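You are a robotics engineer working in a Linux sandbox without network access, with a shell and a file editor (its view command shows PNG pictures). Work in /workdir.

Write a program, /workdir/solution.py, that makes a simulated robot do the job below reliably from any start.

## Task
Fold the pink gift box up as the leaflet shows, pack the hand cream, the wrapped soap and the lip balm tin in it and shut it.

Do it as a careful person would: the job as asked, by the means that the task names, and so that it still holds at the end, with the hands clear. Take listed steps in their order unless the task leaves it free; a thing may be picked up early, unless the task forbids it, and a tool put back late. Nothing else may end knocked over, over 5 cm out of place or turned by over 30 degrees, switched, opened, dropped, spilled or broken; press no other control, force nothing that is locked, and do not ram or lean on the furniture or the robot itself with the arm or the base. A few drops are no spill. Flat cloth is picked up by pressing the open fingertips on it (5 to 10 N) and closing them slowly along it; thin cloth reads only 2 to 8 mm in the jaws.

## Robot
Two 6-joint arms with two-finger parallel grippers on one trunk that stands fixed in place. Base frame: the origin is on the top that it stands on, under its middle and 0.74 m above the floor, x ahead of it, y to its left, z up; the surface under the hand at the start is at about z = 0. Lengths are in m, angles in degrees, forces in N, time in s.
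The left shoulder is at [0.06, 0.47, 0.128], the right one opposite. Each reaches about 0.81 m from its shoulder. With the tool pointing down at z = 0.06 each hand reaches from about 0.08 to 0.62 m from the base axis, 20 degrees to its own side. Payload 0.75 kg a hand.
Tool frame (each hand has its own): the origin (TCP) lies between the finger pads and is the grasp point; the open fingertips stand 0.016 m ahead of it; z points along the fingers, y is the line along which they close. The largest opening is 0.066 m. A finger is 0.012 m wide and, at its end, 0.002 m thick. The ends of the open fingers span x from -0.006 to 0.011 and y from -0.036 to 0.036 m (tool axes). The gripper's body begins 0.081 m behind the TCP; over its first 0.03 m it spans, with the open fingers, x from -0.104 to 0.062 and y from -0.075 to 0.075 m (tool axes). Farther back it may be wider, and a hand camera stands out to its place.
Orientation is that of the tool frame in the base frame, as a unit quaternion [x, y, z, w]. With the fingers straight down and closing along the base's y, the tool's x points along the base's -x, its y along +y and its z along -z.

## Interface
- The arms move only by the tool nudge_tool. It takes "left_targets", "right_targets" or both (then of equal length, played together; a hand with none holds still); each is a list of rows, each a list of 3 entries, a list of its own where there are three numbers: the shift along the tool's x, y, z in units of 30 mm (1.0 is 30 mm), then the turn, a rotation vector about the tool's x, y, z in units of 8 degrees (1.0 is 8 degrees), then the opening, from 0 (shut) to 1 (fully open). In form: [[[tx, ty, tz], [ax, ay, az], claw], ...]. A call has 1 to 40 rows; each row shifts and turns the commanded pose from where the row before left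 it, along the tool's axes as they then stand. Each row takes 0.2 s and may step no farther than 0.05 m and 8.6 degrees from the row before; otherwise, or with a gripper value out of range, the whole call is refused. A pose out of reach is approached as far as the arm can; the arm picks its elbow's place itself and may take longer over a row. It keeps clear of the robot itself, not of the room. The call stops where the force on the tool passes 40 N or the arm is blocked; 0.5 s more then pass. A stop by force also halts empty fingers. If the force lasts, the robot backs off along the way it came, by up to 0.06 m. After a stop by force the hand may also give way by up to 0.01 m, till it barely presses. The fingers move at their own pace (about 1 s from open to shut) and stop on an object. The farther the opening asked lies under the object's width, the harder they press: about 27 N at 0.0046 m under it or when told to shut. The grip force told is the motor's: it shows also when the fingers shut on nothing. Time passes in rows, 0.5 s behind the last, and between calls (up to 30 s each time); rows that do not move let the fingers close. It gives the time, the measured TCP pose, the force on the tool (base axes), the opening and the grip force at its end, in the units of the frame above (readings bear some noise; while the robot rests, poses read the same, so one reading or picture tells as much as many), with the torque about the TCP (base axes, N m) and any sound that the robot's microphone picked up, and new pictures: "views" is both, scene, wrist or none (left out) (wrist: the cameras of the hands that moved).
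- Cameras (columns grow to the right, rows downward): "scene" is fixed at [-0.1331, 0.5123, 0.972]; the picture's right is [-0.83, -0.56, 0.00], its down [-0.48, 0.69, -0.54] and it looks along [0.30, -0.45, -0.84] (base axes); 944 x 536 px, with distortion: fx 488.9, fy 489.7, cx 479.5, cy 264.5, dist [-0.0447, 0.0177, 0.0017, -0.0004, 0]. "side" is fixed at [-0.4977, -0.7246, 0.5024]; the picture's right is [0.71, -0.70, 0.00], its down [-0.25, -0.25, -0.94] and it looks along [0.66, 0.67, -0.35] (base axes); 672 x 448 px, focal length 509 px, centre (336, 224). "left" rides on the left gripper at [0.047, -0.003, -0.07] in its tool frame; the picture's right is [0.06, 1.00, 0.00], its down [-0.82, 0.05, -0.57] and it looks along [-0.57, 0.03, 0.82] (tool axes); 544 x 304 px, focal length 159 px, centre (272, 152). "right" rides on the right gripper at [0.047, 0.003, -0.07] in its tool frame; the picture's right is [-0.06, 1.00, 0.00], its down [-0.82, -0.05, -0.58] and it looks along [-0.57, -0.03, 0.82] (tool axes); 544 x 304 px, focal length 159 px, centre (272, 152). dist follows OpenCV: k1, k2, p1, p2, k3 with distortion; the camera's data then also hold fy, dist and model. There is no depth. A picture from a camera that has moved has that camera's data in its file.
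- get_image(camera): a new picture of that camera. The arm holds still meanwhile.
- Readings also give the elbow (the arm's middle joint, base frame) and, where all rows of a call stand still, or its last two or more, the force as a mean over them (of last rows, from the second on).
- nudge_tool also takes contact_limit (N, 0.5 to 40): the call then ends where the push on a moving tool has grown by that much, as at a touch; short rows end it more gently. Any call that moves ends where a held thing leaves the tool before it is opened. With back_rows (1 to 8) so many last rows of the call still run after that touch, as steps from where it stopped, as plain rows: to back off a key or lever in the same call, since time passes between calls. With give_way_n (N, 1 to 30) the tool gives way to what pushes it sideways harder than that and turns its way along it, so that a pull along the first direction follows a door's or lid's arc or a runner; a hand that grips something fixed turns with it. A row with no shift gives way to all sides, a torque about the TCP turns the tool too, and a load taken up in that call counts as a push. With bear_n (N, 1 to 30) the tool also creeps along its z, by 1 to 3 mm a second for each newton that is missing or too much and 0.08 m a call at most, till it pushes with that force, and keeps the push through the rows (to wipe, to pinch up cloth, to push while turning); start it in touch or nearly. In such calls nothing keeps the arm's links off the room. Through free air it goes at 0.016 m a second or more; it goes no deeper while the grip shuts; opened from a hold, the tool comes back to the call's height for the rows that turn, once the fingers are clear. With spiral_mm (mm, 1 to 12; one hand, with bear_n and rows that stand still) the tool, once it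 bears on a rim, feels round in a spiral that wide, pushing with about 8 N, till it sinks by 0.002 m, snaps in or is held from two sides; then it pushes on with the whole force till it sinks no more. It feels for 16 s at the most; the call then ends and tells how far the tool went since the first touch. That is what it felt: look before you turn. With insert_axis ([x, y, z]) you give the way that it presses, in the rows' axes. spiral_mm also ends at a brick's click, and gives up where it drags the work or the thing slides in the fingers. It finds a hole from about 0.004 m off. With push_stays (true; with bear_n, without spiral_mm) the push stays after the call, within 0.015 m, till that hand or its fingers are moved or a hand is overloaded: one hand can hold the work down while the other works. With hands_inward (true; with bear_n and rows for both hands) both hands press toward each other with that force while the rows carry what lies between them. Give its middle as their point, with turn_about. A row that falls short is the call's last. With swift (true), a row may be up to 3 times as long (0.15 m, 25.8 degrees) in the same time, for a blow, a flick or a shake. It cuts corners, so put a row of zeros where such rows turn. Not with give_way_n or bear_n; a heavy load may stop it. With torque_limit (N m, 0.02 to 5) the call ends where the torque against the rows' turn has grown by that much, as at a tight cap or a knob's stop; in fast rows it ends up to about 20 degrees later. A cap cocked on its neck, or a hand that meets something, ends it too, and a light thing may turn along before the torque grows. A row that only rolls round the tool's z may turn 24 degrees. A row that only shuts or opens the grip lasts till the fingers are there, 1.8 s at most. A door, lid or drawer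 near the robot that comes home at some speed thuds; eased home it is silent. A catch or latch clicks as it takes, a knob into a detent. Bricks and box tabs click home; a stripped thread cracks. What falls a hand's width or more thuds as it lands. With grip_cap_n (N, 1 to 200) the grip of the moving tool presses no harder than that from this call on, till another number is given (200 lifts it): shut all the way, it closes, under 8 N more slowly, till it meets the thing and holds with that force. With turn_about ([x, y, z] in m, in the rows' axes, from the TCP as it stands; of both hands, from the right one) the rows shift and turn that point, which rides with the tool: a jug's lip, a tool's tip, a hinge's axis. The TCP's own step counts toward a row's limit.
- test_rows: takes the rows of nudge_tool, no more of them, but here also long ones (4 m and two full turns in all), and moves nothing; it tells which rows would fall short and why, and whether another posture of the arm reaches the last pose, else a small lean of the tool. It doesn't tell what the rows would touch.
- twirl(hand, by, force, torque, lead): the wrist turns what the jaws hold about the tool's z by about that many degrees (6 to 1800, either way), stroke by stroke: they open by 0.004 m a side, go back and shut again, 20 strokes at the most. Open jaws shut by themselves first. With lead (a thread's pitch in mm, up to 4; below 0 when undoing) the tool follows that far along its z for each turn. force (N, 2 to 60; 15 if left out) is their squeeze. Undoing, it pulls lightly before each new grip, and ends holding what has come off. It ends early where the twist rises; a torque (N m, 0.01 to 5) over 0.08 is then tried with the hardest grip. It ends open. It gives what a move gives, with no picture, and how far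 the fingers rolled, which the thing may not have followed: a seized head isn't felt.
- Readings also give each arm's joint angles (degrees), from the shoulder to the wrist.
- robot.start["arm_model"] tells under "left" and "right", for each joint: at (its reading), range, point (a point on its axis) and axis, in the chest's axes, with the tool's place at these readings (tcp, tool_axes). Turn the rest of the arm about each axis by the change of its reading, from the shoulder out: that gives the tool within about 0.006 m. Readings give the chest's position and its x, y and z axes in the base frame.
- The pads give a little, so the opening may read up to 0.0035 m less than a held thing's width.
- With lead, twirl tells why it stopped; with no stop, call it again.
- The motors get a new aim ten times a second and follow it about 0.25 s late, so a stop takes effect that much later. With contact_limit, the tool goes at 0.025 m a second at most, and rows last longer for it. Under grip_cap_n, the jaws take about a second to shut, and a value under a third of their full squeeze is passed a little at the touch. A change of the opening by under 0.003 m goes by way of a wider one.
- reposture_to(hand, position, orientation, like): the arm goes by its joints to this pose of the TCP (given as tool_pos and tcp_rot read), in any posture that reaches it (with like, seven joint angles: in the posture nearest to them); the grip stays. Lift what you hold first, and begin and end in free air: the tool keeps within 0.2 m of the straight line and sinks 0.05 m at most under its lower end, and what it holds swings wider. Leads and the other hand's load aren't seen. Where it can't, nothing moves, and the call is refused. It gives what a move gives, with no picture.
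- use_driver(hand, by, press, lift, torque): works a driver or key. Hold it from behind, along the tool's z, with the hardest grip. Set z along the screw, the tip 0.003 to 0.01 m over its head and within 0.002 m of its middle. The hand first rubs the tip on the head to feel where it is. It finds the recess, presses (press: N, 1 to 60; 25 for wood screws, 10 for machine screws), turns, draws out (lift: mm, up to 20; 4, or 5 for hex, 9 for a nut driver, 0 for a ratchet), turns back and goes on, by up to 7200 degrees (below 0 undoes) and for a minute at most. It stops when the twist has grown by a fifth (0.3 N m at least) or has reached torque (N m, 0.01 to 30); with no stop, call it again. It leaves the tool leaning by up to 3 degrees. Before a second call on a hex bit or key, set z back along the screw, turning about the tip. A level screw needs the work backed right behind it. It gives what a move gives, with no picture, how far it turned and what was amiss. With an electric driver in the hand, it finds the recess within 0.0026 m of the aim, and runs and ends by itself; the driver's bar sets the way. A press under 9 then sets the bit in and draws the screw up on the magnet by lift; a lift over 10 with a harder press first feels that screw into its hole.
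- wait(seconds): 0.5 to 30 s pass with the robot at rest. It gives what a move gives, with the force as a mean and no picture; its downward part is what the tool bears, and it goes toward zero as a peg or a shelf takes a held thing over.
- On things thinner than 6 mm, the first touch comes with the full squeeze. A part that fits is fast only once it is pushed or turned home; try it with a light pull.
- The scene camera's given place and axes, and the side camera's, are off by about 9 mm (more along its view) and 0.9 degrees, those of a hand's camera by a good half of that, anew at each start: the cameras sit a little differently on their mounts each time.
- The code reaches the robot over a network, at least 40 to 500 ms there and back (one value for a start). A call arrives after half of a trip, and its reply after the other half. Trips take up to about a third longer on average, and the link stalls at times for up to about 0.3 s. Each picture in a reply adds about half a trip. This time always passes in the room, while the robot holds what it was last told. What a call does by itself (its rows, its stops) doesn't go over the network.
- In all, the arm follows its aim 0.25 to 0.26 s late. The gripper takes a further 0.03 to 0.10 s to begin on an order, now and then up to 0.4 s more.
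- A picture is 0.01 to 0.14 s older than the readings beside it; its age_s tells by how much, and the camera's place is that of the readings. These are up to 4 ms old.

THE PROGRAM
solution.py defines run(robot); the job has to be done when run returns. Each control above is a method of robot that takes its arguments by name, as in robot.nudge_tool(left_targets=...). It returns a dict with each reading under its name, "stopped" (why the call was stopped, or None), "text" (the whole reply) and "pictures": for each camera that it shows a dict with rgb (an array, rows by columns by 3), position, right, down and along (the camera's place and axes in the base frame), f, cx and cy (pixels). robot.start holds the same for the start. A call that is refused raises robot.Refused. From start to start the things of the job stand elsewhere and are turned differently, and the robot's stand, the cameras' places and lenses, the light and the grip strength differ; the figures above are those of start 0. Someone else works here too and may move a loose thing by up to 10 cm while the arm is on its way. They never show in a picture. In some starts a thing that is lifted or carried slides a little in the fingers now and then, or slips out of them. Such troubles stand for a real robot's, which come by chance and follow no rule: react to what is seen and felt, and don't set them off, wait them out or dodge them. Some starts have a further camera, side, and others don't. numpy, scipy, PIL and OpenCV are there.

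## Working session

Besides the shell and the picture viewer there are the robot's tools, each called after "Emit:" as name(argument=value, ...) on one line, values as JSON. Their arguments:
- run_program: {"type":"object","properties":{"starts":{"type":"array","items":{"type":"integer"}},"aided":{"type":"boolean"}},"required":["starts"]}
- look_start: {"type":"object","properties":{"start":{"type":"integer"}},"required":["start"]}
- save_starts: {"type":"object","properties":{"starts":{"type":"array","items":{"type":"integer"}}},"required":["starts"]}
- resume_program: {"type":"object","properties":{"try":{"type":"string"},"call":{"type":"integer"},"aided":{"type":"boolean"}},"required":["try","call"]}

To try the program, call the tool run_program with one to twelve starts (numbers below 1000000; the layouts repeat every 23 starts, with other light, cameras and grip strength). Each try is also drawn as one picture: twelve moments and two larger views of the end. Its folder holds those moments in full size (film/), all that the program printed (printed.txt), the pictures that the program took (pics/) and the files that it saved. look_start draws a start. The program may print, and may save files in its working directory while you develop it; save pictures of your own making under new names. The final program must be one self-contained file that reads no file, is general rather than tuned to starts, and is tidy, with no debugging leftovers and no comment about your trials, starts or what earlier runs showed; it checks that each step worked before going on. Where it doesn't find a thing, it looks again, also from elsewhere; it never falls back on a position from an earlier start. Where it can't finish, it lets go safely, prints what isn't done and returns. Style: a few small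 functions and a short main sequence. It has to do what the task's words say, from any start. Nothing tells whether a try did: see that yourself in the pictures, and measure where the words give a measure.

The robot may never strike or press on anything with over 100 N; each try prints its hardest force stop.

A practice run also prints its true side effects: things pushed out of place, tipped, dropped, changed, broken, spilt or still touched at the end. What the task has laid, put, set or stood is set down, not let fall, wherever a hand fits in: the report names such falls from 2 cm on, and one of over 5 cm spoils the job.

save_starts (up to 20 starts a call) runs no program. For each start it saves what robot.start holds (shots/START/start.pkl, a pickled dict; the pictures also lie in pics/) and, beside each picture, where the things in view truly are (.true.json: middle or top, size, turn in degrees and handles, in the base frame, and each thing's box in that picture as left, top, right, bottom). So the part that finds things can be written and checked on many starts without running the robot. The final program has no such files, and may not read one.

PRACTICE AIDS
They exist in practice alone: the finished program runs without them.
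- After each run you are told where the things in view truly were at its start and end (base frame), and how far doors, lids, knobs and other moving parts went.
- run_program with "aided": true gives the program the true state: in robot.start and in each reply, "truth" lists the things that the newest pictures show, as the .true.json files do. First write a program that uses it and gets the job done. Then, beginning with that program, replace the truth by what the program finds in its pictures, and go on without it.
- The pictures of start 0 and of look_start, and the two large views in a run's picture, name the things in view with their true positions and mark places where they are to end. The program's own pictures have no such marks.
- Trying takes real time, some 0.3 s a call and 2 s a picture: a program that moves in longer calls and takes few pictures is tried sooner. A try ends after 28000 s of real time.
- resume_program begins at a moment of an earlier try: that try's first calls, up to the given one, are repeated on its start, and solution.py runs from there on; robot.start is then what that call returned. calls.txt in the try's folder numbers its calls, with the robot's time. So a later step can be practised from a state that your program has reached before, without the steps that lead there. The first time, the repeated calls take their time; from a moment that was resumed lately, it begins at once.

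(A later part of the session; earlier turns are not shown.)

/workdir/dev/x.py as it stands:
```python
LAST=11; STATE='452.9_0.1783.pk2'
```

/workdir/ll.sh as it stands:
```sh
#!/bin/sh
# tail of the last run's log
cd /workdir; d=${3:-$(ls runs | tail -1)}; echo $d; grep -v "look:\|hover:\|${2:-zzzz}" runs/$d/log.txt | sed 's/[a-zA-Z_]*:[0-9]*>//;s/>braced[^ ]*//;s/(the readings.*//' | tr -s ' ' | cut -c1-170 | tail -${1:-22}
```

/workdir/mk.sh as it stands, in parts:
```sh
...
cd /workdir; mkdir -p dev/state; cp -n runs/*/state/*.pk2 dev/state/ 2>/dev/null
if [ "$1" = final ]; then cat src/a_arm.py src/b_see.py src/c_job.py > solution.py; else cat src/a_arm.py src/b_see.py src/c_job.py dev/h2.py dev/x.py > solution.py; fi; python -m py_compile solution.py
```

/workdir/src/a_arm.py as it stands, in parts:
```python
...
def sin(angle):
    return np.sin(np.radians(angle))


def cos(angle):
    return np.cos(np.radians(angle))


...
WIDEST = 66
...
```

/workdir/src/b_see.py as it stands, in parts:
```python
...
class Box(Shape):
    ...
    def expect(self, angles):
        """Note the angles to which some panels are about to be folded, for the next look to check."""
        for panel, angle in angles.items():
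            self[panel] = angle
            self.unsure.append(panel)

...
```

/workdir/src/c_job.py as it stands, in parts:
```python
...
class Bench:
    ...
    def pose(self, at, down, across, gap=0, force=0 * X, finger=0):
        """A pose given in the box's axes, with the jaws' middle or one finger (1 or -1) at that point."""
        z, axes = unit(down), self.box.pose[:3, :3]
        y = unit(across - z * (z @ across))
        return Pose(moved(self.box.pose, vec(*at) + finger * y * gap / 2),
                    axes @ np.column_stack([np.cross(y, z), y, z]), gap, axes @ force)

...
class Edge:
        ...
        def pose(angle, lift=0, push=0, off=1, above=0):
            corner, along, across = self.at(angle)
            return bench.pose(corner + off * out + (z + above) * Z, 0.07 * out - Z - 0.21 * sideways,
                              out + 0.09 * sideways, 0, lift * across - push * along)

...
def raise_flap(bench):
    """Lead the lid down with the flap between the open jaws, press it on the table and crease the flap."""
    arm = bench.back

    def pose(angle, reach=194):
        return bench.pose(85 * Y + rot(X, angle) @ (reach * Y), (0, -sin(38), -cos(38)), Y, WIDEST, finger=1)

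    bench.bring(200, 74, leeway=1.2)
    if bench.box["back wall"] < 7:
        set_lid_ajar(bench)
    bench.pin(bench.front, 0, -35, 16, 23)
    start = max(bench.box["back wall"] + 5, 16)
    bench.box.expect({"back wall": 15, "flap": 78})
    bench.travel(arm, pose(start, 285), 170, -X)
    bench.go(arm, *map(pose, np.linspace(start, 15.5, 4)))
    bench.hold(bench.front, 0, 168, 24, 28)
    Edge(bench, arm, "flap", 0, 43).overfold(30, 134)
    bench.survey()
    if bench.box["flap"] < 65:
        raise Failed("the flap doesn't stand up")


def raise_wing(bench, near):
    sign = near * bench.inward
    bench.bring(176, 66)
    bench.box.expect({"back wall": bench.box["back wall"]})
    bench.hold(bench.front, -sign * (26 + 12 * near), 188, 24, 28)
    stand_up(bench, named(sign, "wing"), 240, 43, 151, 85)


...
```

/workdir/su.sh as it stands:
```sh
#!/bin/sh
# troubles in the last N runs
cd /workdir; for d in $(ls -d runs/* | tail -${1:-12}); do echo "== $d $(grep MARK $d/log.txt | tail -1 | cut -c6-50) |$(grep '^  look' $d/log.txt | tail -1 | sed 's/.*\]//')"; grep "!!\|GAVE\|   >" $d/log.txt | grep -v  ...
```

Emit:
resume_program(try="090_start100", call=185, aided=true)

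```text
start 100: the program ran to its end; ended at 690 s after 92 calls; force stops 0; side effects: none; picture: runs/091_start100/film.png
truly, at the start (base frame, m): pink gift box middle [0.159, -0.063, 0.002], turned -169.0 degrees; hand cream middle [0.231, 0.315, 0.019], turned -74.0 degrees; pink gift box inside top [0.159, -0.064, 0.003], turned -169.0 degrees; wrapped soap middle [0.161, 0.295, 0.019], turned -74.0 degrees; lip balm tin middle [0.088, 0.274, 0.019], turned -74.0 degrees; pink gift box lid flap middle [0.22, -0.379, 0.002], turned to 0.0 degrees (shut 90.0, open 0.0); gift goods board middle [0.159, 0.294, 0.005], turned -74.0 degrees; pink gift box left lid wing middle [0.296, -0.263, 0.002], turned to 0.0 degrees (shut 90.0, open 0.0); pink gift box lid middle [0.2, -0.278, 0.002], turned to 0.0 degrees (shut 90.0, open 0.0); pink gift box right lid wing middle [0.106, -0.3, 0.002], turned to 0.0 degrees (shut 90.0, open 0.0); pink gift box left back ear middle [0.285, -0.152, 0.002], turned to 0.0 degrees (shut 90.0, open 0.0); pink gift box left front ear middle [0.243, 0.068, 0.002], turned to -0.0 degrees (shut 90.0, open 0.0); pink gift box back wall middle [0.18, -0.173, 0.002], turned to -0.0 degrees (shut 90.0, open 0.0); pink gift box inner wall middle [0.127, 0.104, 0.002], turned to -0.0 degrees (shut 90.0, open 0.0); pink gift box wall top middle [0.133, 0.076, 0.002], turned to -0.0 degrees (shut 90.0, open 0.0); gift box leaflet middle [0.505, 0.035, 0.133], turned -94.0 degrees
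truly, at the end (base frame, m): pink gift box middle [0.195, 0.077, 0.002], turned 180.0 degrees; hand cream middle [0.231, 0.315, 0.019], turned -74.0 degrees; pink gift box inside top [0.195, 0.075, 0.003], turned 180.0 degrees; wrapped soap middle [0.161, 0.295, 0.019], turned -74.0 degrees; lip balm tin middle [0.088, 0.274, 0.019], turned -74.0 degrees; pink gift box lid flap middle [0.195, -0.159, 0.16], turned to 83.4 degrees (shut 90.0, open 0.0); pink gift box wall top middle [0.196, 0.16, 0.053], turned to 82.4 degrees (shut 90.0, open 0.0); pink gift box right side middle [0.114, 0.077, 0.027], turned to 89.0 degrees (shut 90.0, open 0.0); pink gift box inner wall middle [0.196, 0.156, 0.028], turned to 96.8 degrees (shut 90.0, open 0.0); pink gift box front wall middle [0.196, 0.164, 0.027], turned to 89.5 degrees (shut 90.0, open 0.0); pink gift box right back ear middle [0.142, -0.006, 0.027], turned to 90.4 degrees (shut 90.0, open 0.0); pink gift box left side middle [0.277, 0.077, 0.027], turned to 89.8 degrees (shut 90.0, open 0.0); pink gift box left back ear middle [0.248, -0.007, 0.027], turned to 90.0 degrees (shut 90.0, open 0.0); pink gift box lid middle [0.195, -0.11, 0.089], turned to -0.0 degrees (shut 90.0, open 0.0); pink gift box back wall middle [0.195, -0.029, 0.018], turned to 41.3 degrees (shut 90.0, open 0.0); pink gift box right lid wing middle [0.119, -0.099, 0.106], turned to 94.2 degrees (shut 90.0, open 0.0)
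truly, parts that move: pink gift box lid flap turns from 90 (shut) to 0 (open) degrees: 0 at the start, 0 to 140.5 on the way, 83.4 at the end; pink gift box left lid wing turns from 90 (shut) to 0 (open) degrees: 0 at the start, 0 to 161.5 on the way, 96.2 at the end; pink gift box lid turns from 90 (shut) to 0 (open) degrees: 0 at the start, -2.9 to 13 on the way, -0 at the end; pink gift box right lid wing turns from 90 (shut) to 0 (open) degrees: 0 at the start, 0 to 157.9 on the way, 94.2 at the end; pink gift box left back ear turns from 90 (shut) to 0 (open) degrees: 0 at the start, 0 to 90.1 on the way, 90 at the end; pink gift box left front ear turns from 90 (shut) to 0 (open) degrees: -0 at the start, -0 to -0 on the way, -0 at the end; pink gift box back wall turns from 90 (shut) to 0 (open) degrees: -0 at the start, -0 to 90.5 on the way, 41.3 at the end; pink gift box inner wall turns from 90 (shut) to 0 (open) degrees: -0 at the start, -0 to 97.7 on the way, 96.8 at the end
```

```bash
cd /workdir && ./ll.sh 80 "anchor\|tow:\|reach_behind\|travel"
```

```text
091_start100
 look 192 2 err [ 0.8 -1.1 0.4] RS 94/89
 . 194 pin:778>hold:729 F[ 0 -35 5] e[-0.5 0.9 2.6] w0.0 f[-3 8 18] 
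 look 196 1 err [1.3 2. 0.1] RS 94/89
 . 198 raise_flap:1112 B[ 0 298 32] e[0.9 0.1 0.8] w65.5 f[-1 0 2] L=-3
 . 200 hold:729 F[ 0 168 5] e[1.9 0. 4.9] w0.0 f[-3 10 24] F=13 L=5 box[197, 69, 27, -179, 17]
 . 201 overfold:922 B[ 0 268 37] e[-0.1 -1.6 -0.7] w30.0 f[-2 2 4] F=140 L=0 box[196, 73, 27, -179, 17]
 . 202 overfold:924 
 . 203 overfold:925 B[ 0 289 90] e[ 0.8 0.7 -0.5] w55.5 f[ 0 -1 -2] F=84
 look 209 2 err [ 0.1 -2.9 0.4] BW 19/20 F 82/84 RS 94/89
MARK fold the flap call 209 t 507.4 real 104
 look 217 2 err [ 0.3 -3.9 0.2] RS 94/89
 . 219 hold:729 F[-38 188 5] e[ 0.5 -0.4 3. ] w0.2 f[-3 14 22] L=0 box[183, 67, 30, -179, 19]
 . 221 stand_up:932><genexpr>:932>pry:899 B[129 240 1] e[-0.3 1.2 1.2] w0.0 f[ 0 7 23] 
 . 222 stand_up:932><genexpr>:932>pry:901 F[-38 188 5] e[ 1.5 -2.1 3. ] w0.2 f[-12 10 24] B[121 240 2] e[0.1 0.6 0.5] w0.0 f[16 8 -1] 
 . 223 stand_up:932><genexpr>:932>pry:902 F[-38 188 5] e[ 1.4 -2.4 3. ] w0.2 f[-10 8 20] B[109 240 33] e[-0.7 0.5 -0.3] w0.0 f[13 1 2] RW=45 box[182, 69, 30, -179, 19]
 . 224 stand_up:932><genexpr>:932>pry:904 F[-38 188 5] e[ 1.4 -2.4 2.9] w0.2 f[ 0 2 19] B[130 240 27] e[-0.6 -0.1 -0.9] w0.0 f[1 0 2] RW=18
 . 227 stand_up:935>overfold:922 B[ 40 240 29] e[-0.6 -0.9 -0.9] w29.2 f[ 0 -3 6] RW=155
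 . 228 stand_up:935>overfold:924 RW=158
 . 229 stand_up:935>overfold:925 B[ 67 240 90] e[ 0.9 -0.4 -0.1] w54.8 f[ 0 0 -2] RW=94
 look 235 2 err [ 0.7 -3.4 0.5] BW 21/22 RS 94/89 RW 96/94
MARK fold the near wing call 235 t 574.6 real 223
 . 237 hold:729 F[ 14 188 5] e[1.6 0.2 3.2] w0.2 f[-2 13 22] L=0 box[182, 69, 30, -179, 20]
 . 239 stand_up:932><genexpr>:932>pry:899 B[-129 240 1] e[-0.8 1.5 2.3] w0.0 f[ 2 4 14] 
 . 240 stand_up:932><genexpr>:932>pry:901 F[ 14 188 5] e[ 2.7 -1.3 2.9] w0.2 f[ 9 6 22] B[-121 240 3] e[0.2 4.1 0.4] w0.0 f[-16 6 -2] box[184, 70, 30, 180, 20]
 . 241 stand_up:932><genexpr>:932>pry:902 F[ 14 188 5] e[ 2.7 -1.5 2.9] w0.2 f[ 7 9 21] B[-109 240 34] e[ 1.9 3.8 -0.4] w0.0 f[-14 1 5] LW=46
 . 242 stand_up:932><genexpr>:932>pry:904 F[ 14 188 5] e[ 2.8 -1.6 3.1] w0.2 f[-2 12 21] B[-130 240 28] e[ 1.3 0.2 -1.1] w0.0 f[2 3 0] LW=20
 . 245 stand_up:935>overfold:922 B[-40 240 29] e[-0.1 -1.3 -1. ] w29.4 f[-3 -2 5] LW=155
 . 246 stand_up:935>overfold:924 LW=162
 . 247 stand_up:935>overfold:925 B[-67 240 90] e[-1.4 -0.6 -0.4] w54.6 f[ 0 0 -1] LW=96
 look 253 2 err [-0.1 -3.2 0.3] BW 21/22 LW 95/96 RS 94/89
MARK fold the far wing call 253 t 624.2 real 317
 look 261 2 err [ 0.4 -3.8 0.1] RS 94/89
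 . 263 pin:778>hold:729 F[ 0 -35 5] e[-0.1 -0.4 2. ] w0.0 f[-1 4 24] 
 look 265 1 err [ 0.5 -5.2 -0. ] RS 94/89
 . 267 raise_lid:1090 B[ 0 88 192] e[-0.4 0.8 -1.6] w0.0 f[ 1 3 -2] BW=85 L=7
 . 268 raise_lid:1090 B[ 0 56 189] e[-0.1 1.7 -2.3] w0.0 f[ 1 4 -1] BW=90 L=12
 . 269 raise_lid:1091 
 . 270 raise_lid:1092 B[ 0 244 107] e[-0.4 -0.4 2.5] w0.0 f[-1 -1 1] L=0
 look 277 2 err [ 0.8 -1.8 0.2] BW 40/41 RS 94/89
MARK stand the lid up again call 277 t 690.0 real 441
```

```bash
cd /workdir && PYTHONPATH=. python - <<'E'
from dev.ed import Ed
with Ed('src/c_job.py') as e:
    e.sub("def pose(angle, reach=194):","def pose(angle, reach=203):")
    e.sub("(0, -sin(38), -cos(38)), Y, WIDEST, finger=1)","(0, -sin(38), -cos(38)), Y, 52, finger=1)")
    e.sub('''start = max(bench.box["back wall"] + 5, 16)''','''start = bench.box["back wall"] + 5''')
    e.sub("np.linspace(start, 15.5, 4)","np.linspace(start, 12.3, 4)")
    e.sub('''    bench.box.expect({"back wall": bench.box["back wall"]})
''','')
E
python dry2.py 8 fast | cut -c1-170 | grep -v "raise_side\|pry:\|slip"; python dry2.py 3 fast | cut -c1-170| grep -v "raise_side\|pry:\|slip"; : > dev/x.py; ./mk.sh
```

```text
NEAR {'hands': 19} raise_wing:487>hold:92>travel:78 [-122.   -5.  -83.] [-104.   23.  -85.]
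The box is folded, packed and shut.
dry ok 326 calls 712 s
NEAR {'hands': 19} raise_wing:487>hold:92>travel:78 [-123.   -2.  -83.] [-104.   23.  -85.]
The box is folded, packed and shut.
dry ok 326 calls 712 s
```

Emit:
run_program(starts=[118,119,120,121,122,123,124,125], aided=true)

```text
start 118: the program ran to its end; ended at 1542 s after 523 calls; force stops 0; side effects: none; picture: runs/092_start118/film.png
truly, at the start (base frame, m): pink gift box middle [0.22, -0.022, 0.002], turned 173.0 degrees; hand cream middle [0.258, 0.283, 0.019], turned -84.0 degrees; pink gift box inside top [0.22, -0.023, 0.003], turned 173.0 degrees; wrapped soap middle [0.185, 0.275, 0.019], turned -84.0 degrees; lip balm tin middle [0.11, 0.268, 0.019], turned -84.0 degrees; pink gift box left lid wing middle [0.288, -0.255, 0.002], turned to 0.0 degrees (shut 90.0, open 0.0); pink gift box lid flap middle [0.18, -0.341, 0.002], turned to 0.0 degrees (shut 90.0, open 0.0); gift goods board middle [0.183, 0.275, 0.005], turned -84.0 degrees; pink gift box lid middle [0.192, -0.239, 0.002], turned to 0.0 degrees (shut 90.0, open 0.0); pink gift box left back ear middle [0.312, -0.146, 0.002], turned to 0.0 degrees (shut 90.0, open 0.0); pink gift box inner wall middle [0.241, 0.147, 0.002], turned to -0.0 degrees (shut 90.0, open 0.0); pink gift box right lid wing middle [0.096, -0.231, 0.002], turned to 0.0 degrees (shut 90.0, open 0.0); pink gift box back wall middle [0.206, -0.133, 0.002], turned to -0.0 degrees (shut 90.0, open 0.0)
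truly, at the end (base frame, m): pink gift box middle [0.183, -0.006, 0.002], turned 180.0 degrees; hand cream middle [0.18, -0.043, 0.013], turned 0.0 degrees; pink gift box inside top [0.183, -0.008, 0.003], turned 180.0 degrees; wrapped soap middle [0.207, 0.019, 0.013], turned 89.0 degrees; lip balm tin middle [0.152, 0.016, 0.013], turned 5.0 degrees; gift goods board middle [0.183, 0.275, 0.005], turned -84.0 degrees; pink gift box left back ear middle [0.235, -0.09, 0.027], turned to 89.8 degrees (shut 90.0, open 0.0); pink gift box left front ear middle [0.236, 0.077, 0.027], turned to 89.6 degrees (shut 90.0, open 0.0); pink gift box wall top middle [0.183, 0.077, 0.053], turned to 89.3 degrees (shut 90.0, open 0.0); pink gift box back wall middle [0.182, -0.094, 0.027], turned to 87.6 degrees (shut 90.0, open 0.0); pink gift box front wall middle [0.183, 0.081, 0.027], turned to 89.4 degrees (shut 90.0, open 0.0); pink gift box inner wall middle [0.183, 0.073, 0.027], turned to 89.9 degrees (shut 90.0, open 0.0); pink gift box lid flap middle [0.183, 0.069, 0.031], turned to 87.2 degrees (shut 90.0, open 0.0); pink gift box right back ear middle [0.129, -0.089, 0.027], turned to 89.8 degrees (shut 90.0, open 0.0); pink gift box right front ear middle [0.131, 0.078, 0.027], turned to 89.6 degrees (shut 90.0, open 0.0); gift box leaflet middle [0.521, 0.05, 0.133], turned -76.0 degrees
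truly, parts that move: pink gift box left lid wing turns from 90 (shut) to 0 (open) degrees: 0 at the start, 0 to 159.4 on the way, 94.9 at the end; pink gift box lid flap turns from 90 (shut) to 0 (open) degrees: 0 at the start, 0 to 135.8 on the way, 87.2 at the end; pink gift box lid turns from 90 (shut) to 0 (open) degrees: 0 at the start, -3 to 93.3 on the way, 92.5 at the end; pink gift box left back ear turns from 90 (shut) to 0 (open) degrees: 0 at the start, -37.3 to 154.2 on the way, 89.8 at the end; pink gift box inner wall turns from 90 (shut) to 0 (open) degrees: -0 at the start, -0.2 to 109.5 on the way, 89.9 at the end; pink gift box right lid wing turns from 90 (shut) to 0 (open) degrees: 0 at the start, 0 to 159.2 on the way, 94.9 at the end; pink gift box back wall turns from 90 (shut) to 0 (open) degrees: -0 at the start, -0.2 to 90.5 on the way, 87.6 at the end; pink gift box front wall turns from 90 (shut) to 0 (open) degrees: -0 at the start, -0.1 to 90.2 on the way, 89.4 at the end
Trying to lock the front wall: the tabs don't click home
Trying to lock the front wall: the tabs don't click home
Trying to lock the front wall: the tabs don't click home

start 119: the program ran to its end; ended at 1144 s after 400 calls; force stops 0; side effects: none; picture: runs/092_start119/film.png
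truly, at the start (base frame, m): pink gift box middle [0.199, -0.032, 0.002], turned -156.0 degrees; hand cream middle [0.24, 0.263, 0.019], turned -111.0 degrees; pink gift box inside top [0.199, -0.033, 0.003], turned -156.0 degrees; wrapped soap middle [0.172, 0.289, 0.019], turned -111.0 degrees; lip balm tin middle [0.101, 0.316, 0.019], turned -111.0 degrees; pink gift box lid flap middle [0.328, -0.326, 0.002], turned to 0.0 degrees (shut 90.0, open 0.0); pink gift box lid middle [0.287, -0.232, 0.002], turned to 0.0 degrees (shut 90.0, open 0.0); pink gift box left lid wing middle [0.377, -0.196, 0.002], turned to 0.0 degrees (shut 90.0, open 0.0); gift goods board middle [0.17, 0.29, 0.005], turned -111.0 degrees; pink gift box right lid wing middle [0.2, -0.274, 0.002], turned to 0.0 degrees (shut 90.0, open 0.0); gift box leaflet middle [0.491, -0.083, 0.133], turned -78.0 degrees; pink gift box back wall middle [0.244, -0.134, 0.002], turned to -0.0 degrees (shut 90.0, open 0.0); pink gift box left back ear middle [0.342, -0.091, 0.002], turned to 0.0 degrees (shut 90.0, open 0.0); pink gift box left front ear middle [0.251, 0.114, 0.002], turned to -0.0 degrees (shut 90.0, open 0.0); pink gift box right back ear middle [0.146, -0.177, 0.002], turned to 0.0 degrees (shut 90.0, open 0.0)
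truly, at the end (base frame, m): pink gift box middle [0.183, -0.009, 0.002], turned 180.0 degrees; hand cream middle [0.18, -0.047, 0.013], turned 1.0 degrees; pink gift box inside top [0.183, -0.011, 0.003], turned 180.0 degrees; wrapped soap middle [0.206, 0.016, 0.013], turned 90.0 degrees; lip balm tin middle [0.151, 0.013, 0.013], turned -21.0 degrees; gift goods board middle [0.17, 0.29, 0.005], turned -111.0 degrees; pink gift box left back ear middle [0.235, -0.093, 0.027], turned to 89.9 degrees (shut 90.0, open 0.0); gift box leaflet middle [0.491, -0.083, 0.133], turned -78.0 degrees; pink gift box back wall middle [0.182, -0.097, 0.027], turned to 87.6 degrees (shut 90.0, open 0.0); pink gift box left front ear middle [0.236, 0.074, 0.027], turned to 89.6 degrees (shut 90.0, open 0.0); pink gift box wall top middle [0.183, 0.075, 0.053], turned to 83.3 degrees (shut 90.0, open 0.0); pink gift box front wall middle [0.183, 0.078, 0.027], turned to 89.5 degrees (shut 90.0, open 0.0); pink gift box inner wall middle [0.183, 0.071, 0.028], turned to 95.8 degrees (shut 90.0, open 0.0); pink gift box lid flap middle [0.183, 0.066, 0.031], turned to 87.3 degrees (shut 90.0, open 0.0); pink gift box right back ear middle [0.129, -0.092, 0.027], turned to 90.2 degrees (shut 90.0, open 0.0); pink gift box left lid wing middle [0.257, -0.013, 0.033], turned to 97.2 degrees (shut 90.0, open 0.0)
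truly, parts that move: pink gift box lid flap turns from 90 (shut) to 0 (open) degrees: 0 at the start, 0 to 138.6 on the way, 87.3 at the end; pink gift box lid turns from 90 (shut) to 0 (open) degrees: 0 at the start, -3 to 93.4 on the way, 92.4 at the end; pink gift box left lid wing turns from 90 (shut) to 0 (open) degrees: 0 at the start, 0 to 163.4 on the way, 97.2 at the end; pink gift box right lid wing turns from 90 (shut) to 0 (open) degrees: 0 at the start, 0 to 156.7 on the way, 93.4 at the end; pink gift box back wall turns from 90 (shut) to 0 (open) degrees: -0 at the start, -0.6 to 90.5 on the way, 87.6 at the end; pink gift box left back ear turns from 90 (shut) to 0 (open) degrees: 0 at the start, -39.9 to 151.9 on the way, 89.9 at the end; pink gift box left front ear turns from 90 (shut) to 0 (open) degrees: -0 at the start, -39.9 to 152.5 on the way, 89.6 at the end; pink gift box right back ear turns from 90 (shut) to 0 (open) degrees: 0 at the start, -66.8 to 154.6 on the way, 90.2 at the end

start 120: the program ran to its end; ended at 985 s after 390 calls; force stops 0; side effects: none; picture: runs/092_start120/film.png
truly, at the start (base frame, m): pink gift box middle [0.166, -0.078, 0.002], turned -175.0 degrees; hand cream middle [0.233, 0.256, 0.019], turned -99.0 degrees; pink gift box inside top [0.166, -0.079, 0.003], turned -175.0 degrees; wrapped soap middle [0.161, 0.268, 0.019], turned -99.0 degrees; lip balm tin middle [0.085, 0.28, 0.019], turned -99.0 degrees; pink gift box left lid wing middle [0.28, -0.292, 0.002], turned to 0.0 degrees (shut 90.0, open 0.0); pink gift box lid flap middle [0.191, -0.398, 0.002], turned to 0.0 degrees (shut 90.0, open 0.0); gift goods board middle [0.159, 0.268, 0.005], turned -99.0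 degrees; pink gift box lid middle [0.183, -0.296, 0.002], turned to 0.0 degrees (shut 90.0, open 0.0); pink gift box left back ear middle [0.282, -0.181, 0.002], turned to 0.0 degrees (shut 90.0, open 0.0); pink gift box right lid wing middle [0.087, -0.307, 0.002], turned to 0.0 degrees (shut 90.0, open 0.0); pink gift box back wall middle [0.175, -0.19, 0.002], turned to -0.0 degrees (shut 90.0, open 0.0); pink gift box inner wall middle [0.153, 0.091, 0.002], turned to -0.0 degrees (shut 90.0, open 0.0); pink gift box left front ear middle [0.264, 0.043, 0.002], turned to -0.0 degrees (shut 90.0, open 0.0); gift box leaflet middle [0.501, 0.029, 0.133], turned -83.0 degrees; pink gift box wall top middle [0.155, 0.063, 0.002], turned to -0.0 degrees (shut 90.0, open 0.0)
truly, at the end (base frame, m): pink gift box middle [0.186, -0.007, 0.002], turned 179.0 degrees; hand cream middle [0.184, -0.044, 0.013], turned 0.0 degrees; pink gift box inside top [0.186, -0.009, 0.003], turned 179.0 degrees; wrapped soap middle [0.21, 0.019, 0.013], turned 89.0 degrees; lip balm tin middle [0.155, 0.015, 0.013], turned -9.0 degrees; gift goods board middle [0.159, 0.268, 0.005], turned -99.0 degrees; pink gift box left back ear middle [0.238, -0.091, 0.027], turned to 90.1 degrees (shut 90.0, open 0.0); pink gift box left front ear middle [0.239, 0.076, 0.027], turned to 89.6 degrees (shut 90.0, open 0.0); pink gift box wall top middle [0.187, 0.077, 0.053], turned to 82.0 degrees (shut 90.0, open 0.0); pink gift box back wall middle [0.185, -0.095, 0.027], turned to 87.6 degrees (shut 90.0, open 0.0); pink gift box front wall middle [0.187, 0.08, 0.027], turned to 89.5 degrees (shut 90.0, open 0.0); pink gift box inner wall middle [0.187, 0.073, 0.028], turned to 97.1 degrees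 (shut 90.0, open 0.0); pink gift box lid flap middle [0.186, 0.068, 0.03], turned to 86.9 degrees (shut 90.0, open 0.0); pink gift box right back ear middle [0.132, -0.089, 0.027], turned to 90.3 degrees (shut 90.0, open 0.0); pink gift box right front ear middle [0.134, 0.077, 0.027], turned to 89.6 degrees (shut 90.0, open 0.0); gift box leaflet middle [0.501, 0.029, 0.133], turned -83.0 degrees
truly, parts that move: pink gift box left lid wing turns from 90 (shut) to 0 (open) degrees: 0 at the start, 0 to 161 on the way, 95.8 at the end; pink gift box lid flap turns from 90 (shut) to 0 (open) degrees: 0 at the start, 0 to 130.9 on the way, 86.9 at the end; pink gift box lid turns from 90 (shut) to 0 (open) degrees: 0 at the start, -3 to 94 on the way, 92.9 at the end; pink gift box left back ear turns from 90 (shut) to 0 (open) degrees: 0 at the start, -36.2 to 153 on the way, 90.1 at the end; pink gift box right lid wing turns from 90 (shut) to 0 (open) degrees: 0 at the start, 0 to 158.8 on the way, 94.4 at the end; pink gift box back wall turns from 90 (shut) to 0 (open) degrees: -0 at the start, -0.5 to 90.5 on the way, 87.6 at the end; pink gift box inner wall turns from 90 (shut) to 0 (open) degrees: -0 at the start, -0.9 to 110.5 on the way, 97.1 at the end; pink gift box left front ear turns from 90 (shut) to 0 (open) degrees: -0 at the start, -36.3 to 152.6 on the way, 89.6 at the end

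start 121: the program ran to its end; ended at 1066 s after 411 calls; force stops 0; side effects: none; picture: runs/092_start121/film.png
truly, at the start (base frame, m): pink gift box middle [0.18, -0.044, 0.002], turned -178.0 degrees; hand cream middle [0.237, 0.259, 0.019], turned -102.0 degrees; pink gift box inside top [0.18, -0.046, 0.003], turned -178.0 degrees; wrapped soap middle [0.165, 0.274, 0.019], turned -102.0 degrees; lip balm tin middle [0.091, 0.289, 0.019], turned -102.0 degrees; pink gift box lid flap middle [0.193, -0.365, 0.002], turned to 0.0 degrees (shut 90.0, open 0.0); pink gift box left lid wing middle [0.286, -0.262, 0.002], turned to 0.0 degrees (shut 90.0, open 0.0); pink gift box lid middle [0.189, -0.263, 0.002], turned to 0.0 degrees (shut 90.0, open 0.0); gift goods board middle [0.163, 0.274, 0.005], turned -102.0 degrees; pink gift box left back ear middle [0.291, -0.151, 0.002], turned to 0.0 degrees (shut 90.0, open 0.0); pink gift box right lid wing middle [0.093, -0.271, 0.002], turned to 0.0 degrees (shut 90.0, open 0.0); pink gift box back wall middle [0.185, -0.156, 0.002], turned to -0.0 degrees (shut 90.0, open 0.0); gift box leaflet middle [0.465, 0.039, 0.133], turned -102.0 degrees
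truly, at the end (base frame, m): pink gift box middle [0.183, -0.006, 0.002], turned -180.0 degrees; hand cream middle [0.18, -0.045, 0.013], turned 2.0 degrees; pink gift box inside top [0.183, -0.008, 0.003], turned -180.0 degrees; wrapped soap middle [0.205, 0.02, 0.013], turned 91.0 degrees; lip balm tin middle [0.15, 0.014, 0.013], turned -12.0 degrees; gift goods board middle [0.163, 0.274, 0.005], turned -102.0 degrees; pink gift box left back ear middle [0.236, -0.089, 0.027], turned to 90.4 degrees (shut 90.0, open 0.0); pink gift box left front ear middle [0.235, 0.078, 0.027], turned to 89.6 degrees (shut 90.0, open 0.0); pink gift box wall top middle [0.183, 0.078, 0.053], turned to 84.9 degrees (shut 90.0, open 0.0); pink gift box back wall middle [0.183, -0.094, 0.027], turned to 87.7 degrees (shut 90.0, open 0.0); pink gift box front wall middle [0.183, 0.081, 0.027], turned to 89.5 degrees (shut 90.0, open 0.0); pink gift box inner wall middle [0.183, 0.074, 0.028], turned to 94.3 degrees (shut 90.0, open 0.0); pink gift box lid flap middle [0.183, 0.069, 0.027], turned to 85.8 degrees (shut 90.0, open 0.0); gift box leaflet middle [0.474, 0.041, 0.133], turned -100.0 degrees; pink gift box right back ear middle [0.13, -0.089, 0.027], turned to 90.3 degrees (shut 90.0, open 0.0); pink gift box right front ear middle [0.13, 0.077, 0.027], turned to 89.6 degrees (shut 90.0, open 0.0)
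truly, parts that move: pink gift box lid flap turns from 90 (shut) to 0 (open) degrees: 0 at the start, 0 to 137 on the way, 85.8 at the end; pink gift box left lid wing turns from 90 (shut) to 0 (open) degrees: 0 at the start, 0 to 158 on the way, 94 at the end; pink gift box lid turns from 90 (shut) to 0 (open) degrees: 0 at the start, -2.9 to 94.3 on the way, 94 at the end; pink gift box left back ear turns from 90 (shut) to 0 (open) degrees: 0 at the start, -33.1 to 154.5 on the way, 90.4 at the end; pink gift box right lid wing turns from 90 (shut) to 0 (open) degrees: 0 at the start, 0 to 158 on the way, 94 at the end; pink gift box back wall turns from 90 (shut) to 0 (open) degrees: -0 at the start, -0.5 to 90.5 on the way, 87.7 at the end; pink gift box front wall turns from 90 (shut) to 0 (open) degrees: -0 at the start, -0.1 to 90 on the way, 89.5 at the end; pink gift box wall top turns from 90 (shut) to 0 (open) degrees: -0 at the start, -0.7 to 96.8 on the way, 84.9 at the end
Trying to pack the soap: it is not in the hand

start 122: the program ran to its end; ended at 1060 s after 458 calls; force stops 0; side effects: none; picture: runs/092_start122/film.png
truly, at the start (base frame, m): pink gift box middle [0.199, -0.087, 0.002], turned 152.0 degrees; hand cream middle [0.234, 0.28, 0.019], turned -89.0 degrees; pink gift box inside top [0.198, -0.089, 0.003], turned 152.0 degrees; wrapped soap middle [0.161, 0.279, 0.019], turned -89.0 degrees; lip balm tin middle [0.085, 0.279, 0.019], turned -89.0 degrees; pink gift box front wall middle [0.252, 0.012, 0.002], turned to -0.0 degrees (shut 90.0, open 0.0); pink gift box wall top middle [0.266, 0.037, 0.002], turned to -0.0 degrees (shut 90.0, open 0.0); pink gift box inner wall middle [0.279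, 0.062, 0.002], turned to -0.0 degrees (shut 90.0, open 0.0); pink gift box left front ear middle [0.346, -0.039, 0.002], turned to -0.0 degrees (shut 90.0, open 0.0); pink gift box right front ear middle [0.158, 0.062, 0.002], turned to -0.0 degrees (shut 90.0, open 0.0); gift box leaflet middle [0.503, 0.079, 0.133], turned -94.0 degrees; pink gift box left side middle [0.293, -0.138, 0.002], turned to -0.0 degrees (shut 90.0, open 0.0); pink gift box right side middle [0.105, -0.037, 0.002], turned to -0.0 degrees (shut 90.0, open 0.0); pink gift box back wall middle [0.146, -0.186, 0.002], turned to -0.0 degrees (shut 90.0, open 0.0); pink gift box left back ear middle [0.24, -0.236, 0.002], turned to 0.0 degrees (shut 90.0, open 0.0); pink gift box right back ear middle [0.052, -0.135, 0.002], turned to 0.0 degrees (shut 90.0, open 0.0)
truly, at the end (base frame, m): pink gift box middle [0.176, -0.006, 0.002], turned 180.0 degrees; hand cream middle [0.173, -0.044, 0.013], turned 1.0 degrees; pink gift box inside top [0.176, -0.008, 0.003], turned 180.0 degrees; wrapped soap middle [0.2, 0.02, 0.013], turned 91.0 degrees; lip balm tin middle [0.146, 0.017, 0.013], turned 1.0 degrees; gift goods board middle [0.159, 0.279, 0.005], turned -89.0 degrees; pink gift box left back ear middle [0.229, -0.09, 0.027], turned to 89.4 degrees (shut 90.0, open 0.0); pink gift box left front ear middle [0.229, 0.077, 0.027], turned to 89.6 degrees (shut 90.0, open 0.0); pink gift box back wall middle [0.176, -0.094, 0.027], turned to 87.5 degrees (shut 90.0, open 0.0); gift box leaflet middle [0.503, 0.079, 0.133], turned -94.0 degrees; pink gift box wall top middle [0.177, 0.077, 0.052], turned to 91.2 degrees (shut 90.0, open 0.0); pink gift box front wall middle [0.177,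 0.08, 0.027], turned to 89.4 degrees (shut 90.0, open 0.0); pink gift box inner wall middle [0.177, 0.073, 0.027], turned to 88.0 degrees (shut 90.0, open 0.0); pink gift box lid flap middle [0.177, 0.069, 0.033], turned to 87.7 degrees (shut 90.0, open 0.0); pink gift box right back ear middle [0.123, -0.09, 0.027], turned to 89.7 degrees (shut 90.0, open 0.0); pink gift box left lid wing middle [0.251, -0.01, 0.034], turned to 95.9 degrees (shut 90.0, open 0.0)
truly, parts that move: pink gift box front wall turns from 90 (shut) to 0 (open) degrees: -0 at the start, -0.1 to 90.5 on the way, 89.4 at the end; pink gift box wall top turns from 90 (shut) to 0 (open) degrees: -0 at the start, -0.5 to 96.8 on the way, 91.2 at the end; pink gift box inner wall turns from 90 (shut) to 0 (open) degrees: -0 at the start, -0.2 to 109.5 on the way, 88 at the end; pink gift box left front ear turns from 90 (shut) to 0 (open) degrees: -0 at the start, -40.6 to 154.1 on the way, 89.6 at the end; pink gift box right front ear turns from 90 (shut) to 0 (open) degrees: -0 at the start, -65.7 to 151.5 on the way, 89.6 at the end; pink gift box left side turns from 90 (shut) to 0 (open) degrees: -0 at the start, -0 to 149.8 on the way, 89.6 at the end; pink gift box right side turns from 90 (shut) to 0 (open) degrees: -0 at the start, -0 to 156.9 on the way, 89.7 at the end; pink gift box back wall turns from 90 (shut) to 0 (open) degrees: -0 at the start, -0.2 to 90.5 on the way, 87.5 at the end
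Trying to fold up the back wall: a pose was out of reach
Trying to pack the soap: it is not in the hand

start 123: the program ran to its end; ended at 1087 s after 390 calls; force stops 0; side effects: none; picture: runs/092_start123/film.png
truly, at the start (base frame, m): pink gift box middle [0.159, -0.063, 0.002], turned -169.0 degrees; hand cream middle [0.231, 0.315, 0.019], turned -74.0 degrees; pink gift box inside top [0.159, -0.064, 0.003], turned -169.0 degrees; wrapped soap middle [0.161, 0.295, 0.019], turned -74.0 degrees; lip balm tin middle [0.088, 0.274, 0.019], turned -74.0 degrees; pink gift box lid flap middle [0.22, -0.379, 0.002], turned to 0.0 degrees (shut 90.0, open 0.0); pink gift box left lid wing middle [0.296, -0.263, 0.002], turned to 0.0 degrees (shut 90.0, open 0.0); pink gift box lid middle [0.2, -0.278, 0.002], turned to 0.0 degrees (shut 90.0, open 0.0); gift goods board middle [0.159, 0.294, 0.005], turned -74.0 degrees; pink gift box right lid wing middle [0.106, -0.3, 0.002], turned to 0.0 degrees (shut 90.0, open 0.0); pink gift box left back ear middle [0.285, -0.152, 0.002], turned to 0.0 degrees (shut 90.0, open 0.0); pink gift box left front ear middle [0.243, 0.068, 0.002], turned to -0.0 degrees (shut 90.0, open 0.0); pink gift box back wall middle [0.18, -0.173, 0.002], turned to -0.0 degrees (shut 90.0, open 0.0); pink gift box inner wall middle [0.127, 0.104, 0.002], turned to -0.0 degrees (shut 90.0, open 0.0); gift box leaflet middle [0.505, 0.035, 0.133], turned -94.0 degrees; pink gift box wall top middle [0.133, 0.076, 0.002], turned to -0.0 degrees (shut 90.0, open 0.0)
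truly, at the end (base frame, m): pink gift box middle [0.182, -0.008, 0.002], turned 180.0 degrees; hand cream middle [0.177, -0.046, 0.013], turned 0.0 degrees; pink gift box inside top [0.182, -0.01, 0.003], turned 180.0 degrees; wrapped soap middle [0.204, 0.017, 0.013], turned 90.0 degrees; lip balm tin middle [0.149, 0.013, 0.013], turned 13.0 degrees; gift goods board middle [0.159, 0.294, 0.005], turned -74.0 degrees; pink gift box left back ear middle [0.235, -0.091, 0.027], turned to 89.4 degrees (shut 90.0, open 0.0); pink gift box left front ear middle [0.234, 0.076, 0.027], turned to 89.6 degrees (shut 90.0, open 0.0); pink gift box back wall middle [0.182, -0.095, 0.027], turned to 87.6 degrees (shut 90.0, open 0.0); pink gift box wall top middle [0.182, 0.076, 0.053], turned to 89.6 degrees (shut 90.0, open 0.0); pink gift box front wall middle [0.182, 0.079, 0.027], turned to 89.4 degrees (shut 90.0, open 0.0); pink gift box inner wall middle [0.182, 0.072, 0.027], turned to 89.6 degrees (shut 90.0, open 0.0); pink gift box lid flap middle [0.182, 0.067, 0.03], turned to 86.8 degrees (shut 90.0, open 0.0); pink gift box right back ear middle [0.128, -0.091, 0.027], turned to 89.8 degrees (shut 90.0, open 0.0); pink gift box right front ear middle [0.129, 0.076, 0.027], turned to 89.6 degrees (shut 90.0, open 0.0); gift box leaflet middle [0.505, 0.035, 0.133], turned -94.0 degrees
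truly, parts that move: pink gift box lid flap turns from 90 (shut) to 0 (open) degrees: 0 at the start, 0 to 135.9 on the way, 86.8 at the end; pink gift box left lid wing turns from 90 (shut) to 0 (open) degrees: 0 at the start, 0 to 163.4 on the way, 97.2 at the end; pink gift box lid turns from 90 (shut) to 0 (open) degrees: 0 at the start, -3 to 93.6 on the way, 92.9 at the end; pink gift box right lid wing turns from 90 (shut) to 0 (open) degrees: 0 at the start, 0 to 153.7 on the way, 91.6 at the end; pink gift box left back ear turns from 90 (shut) to 0 (open) degrees: 0 at the start, -31.4 to 151.5 on the way, 89.4 at the end; pink gift box left front ear turns from 90 (shut) to 0 (open) degrees: -0 at the start, -31.4 to 155.6 on the way, 89.6 at the end; pink gift box back wall turns from 90 (shut) to 0 (open) degrees: -0 at the start, -0.2 to 90.5 on the way, 87.6 at the end; pink gift box inner wall turns from 90 (shut) to 0 (open) degrees: -0 at the start, -0.2 to 109.7 on the way, 89.6 at the end

start 124: the program ran to its end; ended at 980 s after 385 calls; force stops 0; side effects: none; picture: runs/092_start124/film.png
truly, at the start (base frame, m): pink gift box middle [0.186, -0.088, 0.002], turned 176.0 degrees; hand cream middle [0.251, 0.284, 0.019], turned -96.0 degrees; pink gift box inside top [0.186, -0.09, 0.003], turned 176.0 degrees; wrapped soap middle [0.179, 0.292, 0.019], turned -96.0 degrees; lip balm tin middle [0.103, 0.301, 0.019], turned -96.0 degrees; pink gift box left lid wing middle [0.265, -0.317, 0.002], turned to 0.0 degrees (shut 90.0, open 0.0); gift goods board middle [0.177, 0.292, 0.005], turned -96.0 degrees; pink gift box lid flap middle [0.161, -0.409, 0.002], turned to 0.0 degrees (shut 90.0, open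 0.0); pink gift box lid middle [0.169, -0.307, 0.002], turned to 0.0 degrees (shut 90.0, open 0.0); pink gift box left back ear middle [0.284, -0.208, 0.002], turned to 0.0 degrees (shut 90.0, open 0.0); pink gift box back wall middle [0.177, -0.2, 0.002], turned to -0.0 degrees (shut 90.0, open 0.0); pink gift box right lid wing middle [0.072, -0.302, 0.002], turned to 0.0 degrees (shut 90.0, open 0.0); pink gift box inner wall middle [0.199, 0.081, 0.002], turned to -0.0 degrees (shut 90.0, open 0.0); gift box leaflet middle [0.449, -0.055, 0.133], turned -94.0 degrees; pink gift box left side middle [0.293, -0.096, 0.002], turned to -0.0 degrees (shut 90.0, open 0.0)
truly, at the end (base frame, m): pink gift box middle [0.183, -0.006, 0.002], turned -179.0 degrees; hand cream middle [0.182, -0.044, 0.013], turned 1.0 degrees; pink gift box inside top [0.183, -0.008, 0.003], turned -179.0 degrees; wrapped soap middle [0.206, 0.02, 0.013], turned 91.0 degrees; lip balm tin middle [0.151, 0.015, 0.013], turned -6.0 degrees; gift goods board middle [0.177, 0.292, 0.005], turned -96.0 degrees; pink gift box left back ear middle [0.237, -0.089, 0.027], turned to 89.4 degrees (shut 90.0, open 0.0); gift box leaflet middle [0.45, -0.055, 0.133], turned -93.0 degrees; pink gift box left front ear middle [0.234, 0.077, 0.027], turned to 89.6 degrees (shut 90.0, open 0.0); pink gift box back wall middle [0.184, -0.094, 0.027], turned to 87.6 degrees (shut 90.0, open 0.0); pink gift box wall top middle [0.182, 0.077, 0.053], turned to 86.7 degrees (shut 90.0, open 0.0); pink gift box front wall middle [0.182, 0.08, 0.027], turned to 89.4 degrees (shut 90.0, open 0.0); pink gift box inner wall middle [0.182, 0.073, 0.028], turned to 92.5 degrees (shut 90.0, open 0.0); pink gift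 box lid flap middle [0.182, 0.069, 0.029], turned to 86.5 degrees (shut 90.0, open 0.0); pink gift box right back ear middle [0.131, -0.09, 0.027], turned to 89.6 degrees (shut 90.0, open 0.0); pink gift box right front ear middle [0.13, 0.076, 0.027], turned to 89.6 degrees (shut 90.0, open 0.0)
truly, parts that move: pink gift box left lid wing turns from 90 (shut) to 0 (open) degrees: 0 at the start, 0 to 159.5 on the way, 94.9 at the end; pink gift box lid flap turns from 90 (shut) to 0 (open) degrees: 0 at the start, 0 to 140.2 on the way, 86.5 at the end; pink gift box lid turns from 90 (shut) to 0 (open) degrees: 0 at the start, -3 to 94.2 on the way, 93.3 at the end; pink gift box left back ear turns from 90 (shut) to 0 (open) degrees: 0 at the start, -33.1 to 152.2 on the way, 89.4 at the end; pink gift box back wall turns from 90 (shut) to 0 (open) degrees: -0 at the start, -0.7 to 90.5 on the way, 87.6 at the end; pink gift box right lid wing turns from 90 (shut) to 0 (open) degrees: 0 at the start, 0 to 156.4 on the way, 93.2 at the end; pink gift box inner wall turns from 90 (shut) to 0 (open) degrees: -0 at the start, -0.3 to 109.2 on the way, 92.5 at the end; pink gift box left side turns from 90 (shut) to 0 (open) degrees: -0 at the start, -0 to 148 on the way, 89.7 at the end

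start 125: the program ran to its end; ended at 1203 s after 441 calls; force stops 0; side effects: none; picture: runs/092_start125/film.png
truly, at the start (base frame, m): pink gift box middle [0.172, -0.056, 0.002], turned 168.0 degrees; hand cream middle [0.217, 0.3, 0.019], turned -79.0 degrees; pink gift box inside top [0.172, -0.058, 0.003], turned 168.0 degrees; wrapped soap middle [0.145, 0.286, 0.019], turned -79.0 degrees; lip balm tin middle [0.07, 0.272, 0.019], turned -79.0 degrees; pink gift box left lid wing middle [0.223, -0.294, 0.002], turned to 0.0 degrees (shut 90.0, open 0.0); gift goods board middle [0.143, 0.286, 0.005], turned -79.0 degrees; pink gift box lid flap middle [0.108, -0.372, 0.002], turned to 0.0 degrees (shut 90.0, open 0.0); pink gift box left back ear middle [0.255, -0.187, 0.002], turned to 0.0 degrees (shut 90.0, open 0.0); pink gift box lid middle [0.128, -0.271, 0.002], turned to 0.0 degrees (shut 90.0, open 0.0); gift box leaflet middle [0.474, -0.083, 0.133], turned -76.0 degrees; pink gift box back wall middle [0.15, -0.166, 0.002], turned to -0.0 degrees (shut 90.0, open 0.0)
truly, at the end (base frame, m): pink gift box middle [0.175, -0.005, 0.002], turned 179.0 degrees; hand cream middle [0.171, -0.043, 0.013], turned -1.0 degrees; pink gift box inside top [0.174, -0.007, 0.003], turned 179.0 degrees; wrapped soap middle [0.198, 0.021, 0.013], turned 89.0 degrees; lip balm tin middle [0.143, 0.017, 0.013], turned 10.0 degrees; gift goods board middle [0.143, 0.286, 0.005], turned -79.0 degrees; pink gift box left back ear middle [0.227, -0.088, 0.027], turned to 90.5 degrees (shut 90.0, open 0.0); gift box leaflet middle [0.474, -0.083, 0.133], turned -76.0 degrees; pink gift box left front ear middle [0.228, 0.078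, 0.027], turned to 89.6 degrees (shut 90.0, open 0.0); pink gift box wall top middle [0.176, 0.079, 0.053], turned to 85.2 degrees (shut 90.0, open 0.0); pink gift box back wall middle [0.173, -0.093, 0.027], turned to 87.6 degrees (shut 90.0, open 0.0); pink gift box front wall middle [0.176, 0.082, 0.027], turned to 89.5 degrees (shut 90.0, open 0.0); pink gift box inner wall middle [0.175, 0.075, 0.028], turned to 93.9 degrees (shut 90.0, open 0.0); pink gift box lid flap middle [0.175, 0.07, 0.03], turned to 87.0 degrees (shut 90.0, open 0.0); pink gift box right back ear middle [0.12, -0.087, 0.027], turned to 90.5 degrees (shut 90.0, open 0.0); pink gift box right front ear middle [0.123, 0.079, 0.027], turned to 89.6 degrees (shut 90.0, open 0.0)
truly, parts that move: pink gift box left lid wing turns from 90 (shut) to 0 (open) degrees: 0 at the start, 0 to 159.6 on the way, 95.1 at the end; pink gift box lid flap turns from 90 (shut) to 0 (open) degrees: 0 at the start, 0 to 133.5 on the way, 87 at the end; pink gift box left back ear turns from 90 (shut) to 0 (open) degrees: 0 at the start, -33.3 to 153 on the way, 90.5 at the end; pink gift box lid turns from 90 (shut) to 0 (open) degrees: 0 at the start, -2.9 to 93.1 on the way, 92.7 at the end; pink gift box back wall turns from 90 (shut) to 0 (open) degrees: -0 at the start, -0.4 to 90.5 on the way, 87.6 at the end; pink gift box front wall turns from 90 (shut) to 0 (open) degrees: -0 at the start, -0.1 to 90.3 on the way, 89.5 at the end; pink gift box wall top turns from 90 (shut) to 0 (open) degrees: -0 at the start, -0 to 96.6 on the way, 85.2 at the end; pink gift box inner wall turns from 90 (shut) to 0 (open) degrees: -0 at the start, -0.3 to 109.2 on the way, 93.9 at the end
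Trying to fold the flap: the flap doesn't stand up
```

```bash
cd /workdir; ./su.sh 8; for d in $(ls -d runs/* | tail -8); do echo $d $(grep '^  look' $d/log.txt | grep -o " BW [0-9/]*\| F [0-9/]*\| [LR]W [0-9/]*" | tr -d '\n'); done
```

```text
== runs/092_start118 take the hands away call 523 t 1541.6 real 24 | BW 86/88 L 92/92 F 80/87 RS 95/90
!! Trying to lock the front wall: the tabs don't click home
== runs/092_start119 take the hands away call 400 t 1143.7 real 18 | BW 87/88 L 92/92 F 82/87 RS 94/90
== runs/092_start120 take the hands away call 390 t 985.0 real 162 | BW 91/88 L 91/93 F 76/87 RS 94/90
== runs/092_start121 take the hands away call 411 t 1066.2 real 17 | BW 88/88 L 94/94 F 83/86 RS 95/90
 > 321 stopped in row 3 (left hand): the held thing left the tool; the commanded pose is now the measured one
!! Trying to pack the soap: it is not in the hand
== runs/092_start122 take the hands away call 458 t 1059.7 real 17 | BW 85/88 L 93/92 F 81/88 RS 93/90
 > 188 right hand out of reach, approached as far as the arm can: row 14 (row 14: the arm would meet the robot's body; short by 0.006 m and 0.0 degree
!! Trying to fold up the back wall: a pose was out of reach
 > 362 stopped in row 17 (left hand): the held thing left the tool; the commanded pose is now the measured one
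!! Trying to pack the soap: it is not in the hand
== runs/092_start123 take the hands away call 390 t 1086.5 real 17 | BW 87/88 L 92/93 F 80/87 RS 95/90
== runs/092_start124 take the hands away call 385 t 980.2 real 163 | BW 85/88 L 94/93 F 82/86 RS 94/90
== runs/092_start125 take the hands away call 441 t 1202.6 real 19 | BW 89/88 L 91/93 F 80/87 RS 95/90
!! Trying to fold the flap: the flap doesn't stand up
runs/092_start118 BW 13/13 BW 35/37 BW 14/15 F 80/81 RW 97/95 LW 94/95 BW 41/41 BW 86/88 F 80/87
runs/092_start119 BW 12/12 BW 36/37 BW 14/13 F 82/82 RW 95/94 LW 97/98 BW 41/42 BW 87/88 F 82/87
runs/092_start120 BW 12/13 BW 36/36 BW 15/16 F 76/78 RW 96/95 LW 95/96 BW 41/42 BW 91/88 F 76/87
runs/092_start121 BW 12/12 BW 35/36 BW 18/19 F 83/81 RW 96/94 LW 92/94 BW 40/41 BW 88/88 F 83/86
runs/092_start122 BW 12/12 BW 11/12 BW 35/35 BW 15/16 F 81/82 RW 95/93 LW 95/96 BW 41/41 BW 85/88 F 81/88
runs/092_start123 BW 13/13 BW 36/37 BW 17/18 F 80/81 RW 94/92 LW 96/98 BW 41/41 BW 87/88 F 80/87
runs/092_start124 BW 12/12 BW 36/36 BW 17/14 F 82/83 BW 17/14 RW 95/93 LW 94/95 BW 40/41 BW 85/88 F 82/86
runs/092_start125 BW 12/13 BW 36/37 BW 14/16 F 43/79 F 43/79 F 43/79 F 43/79 BW 10/12 F 80/79 RW 99/96 LW 95/95 BW 40/42 BW 89/88 F 80/87
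```

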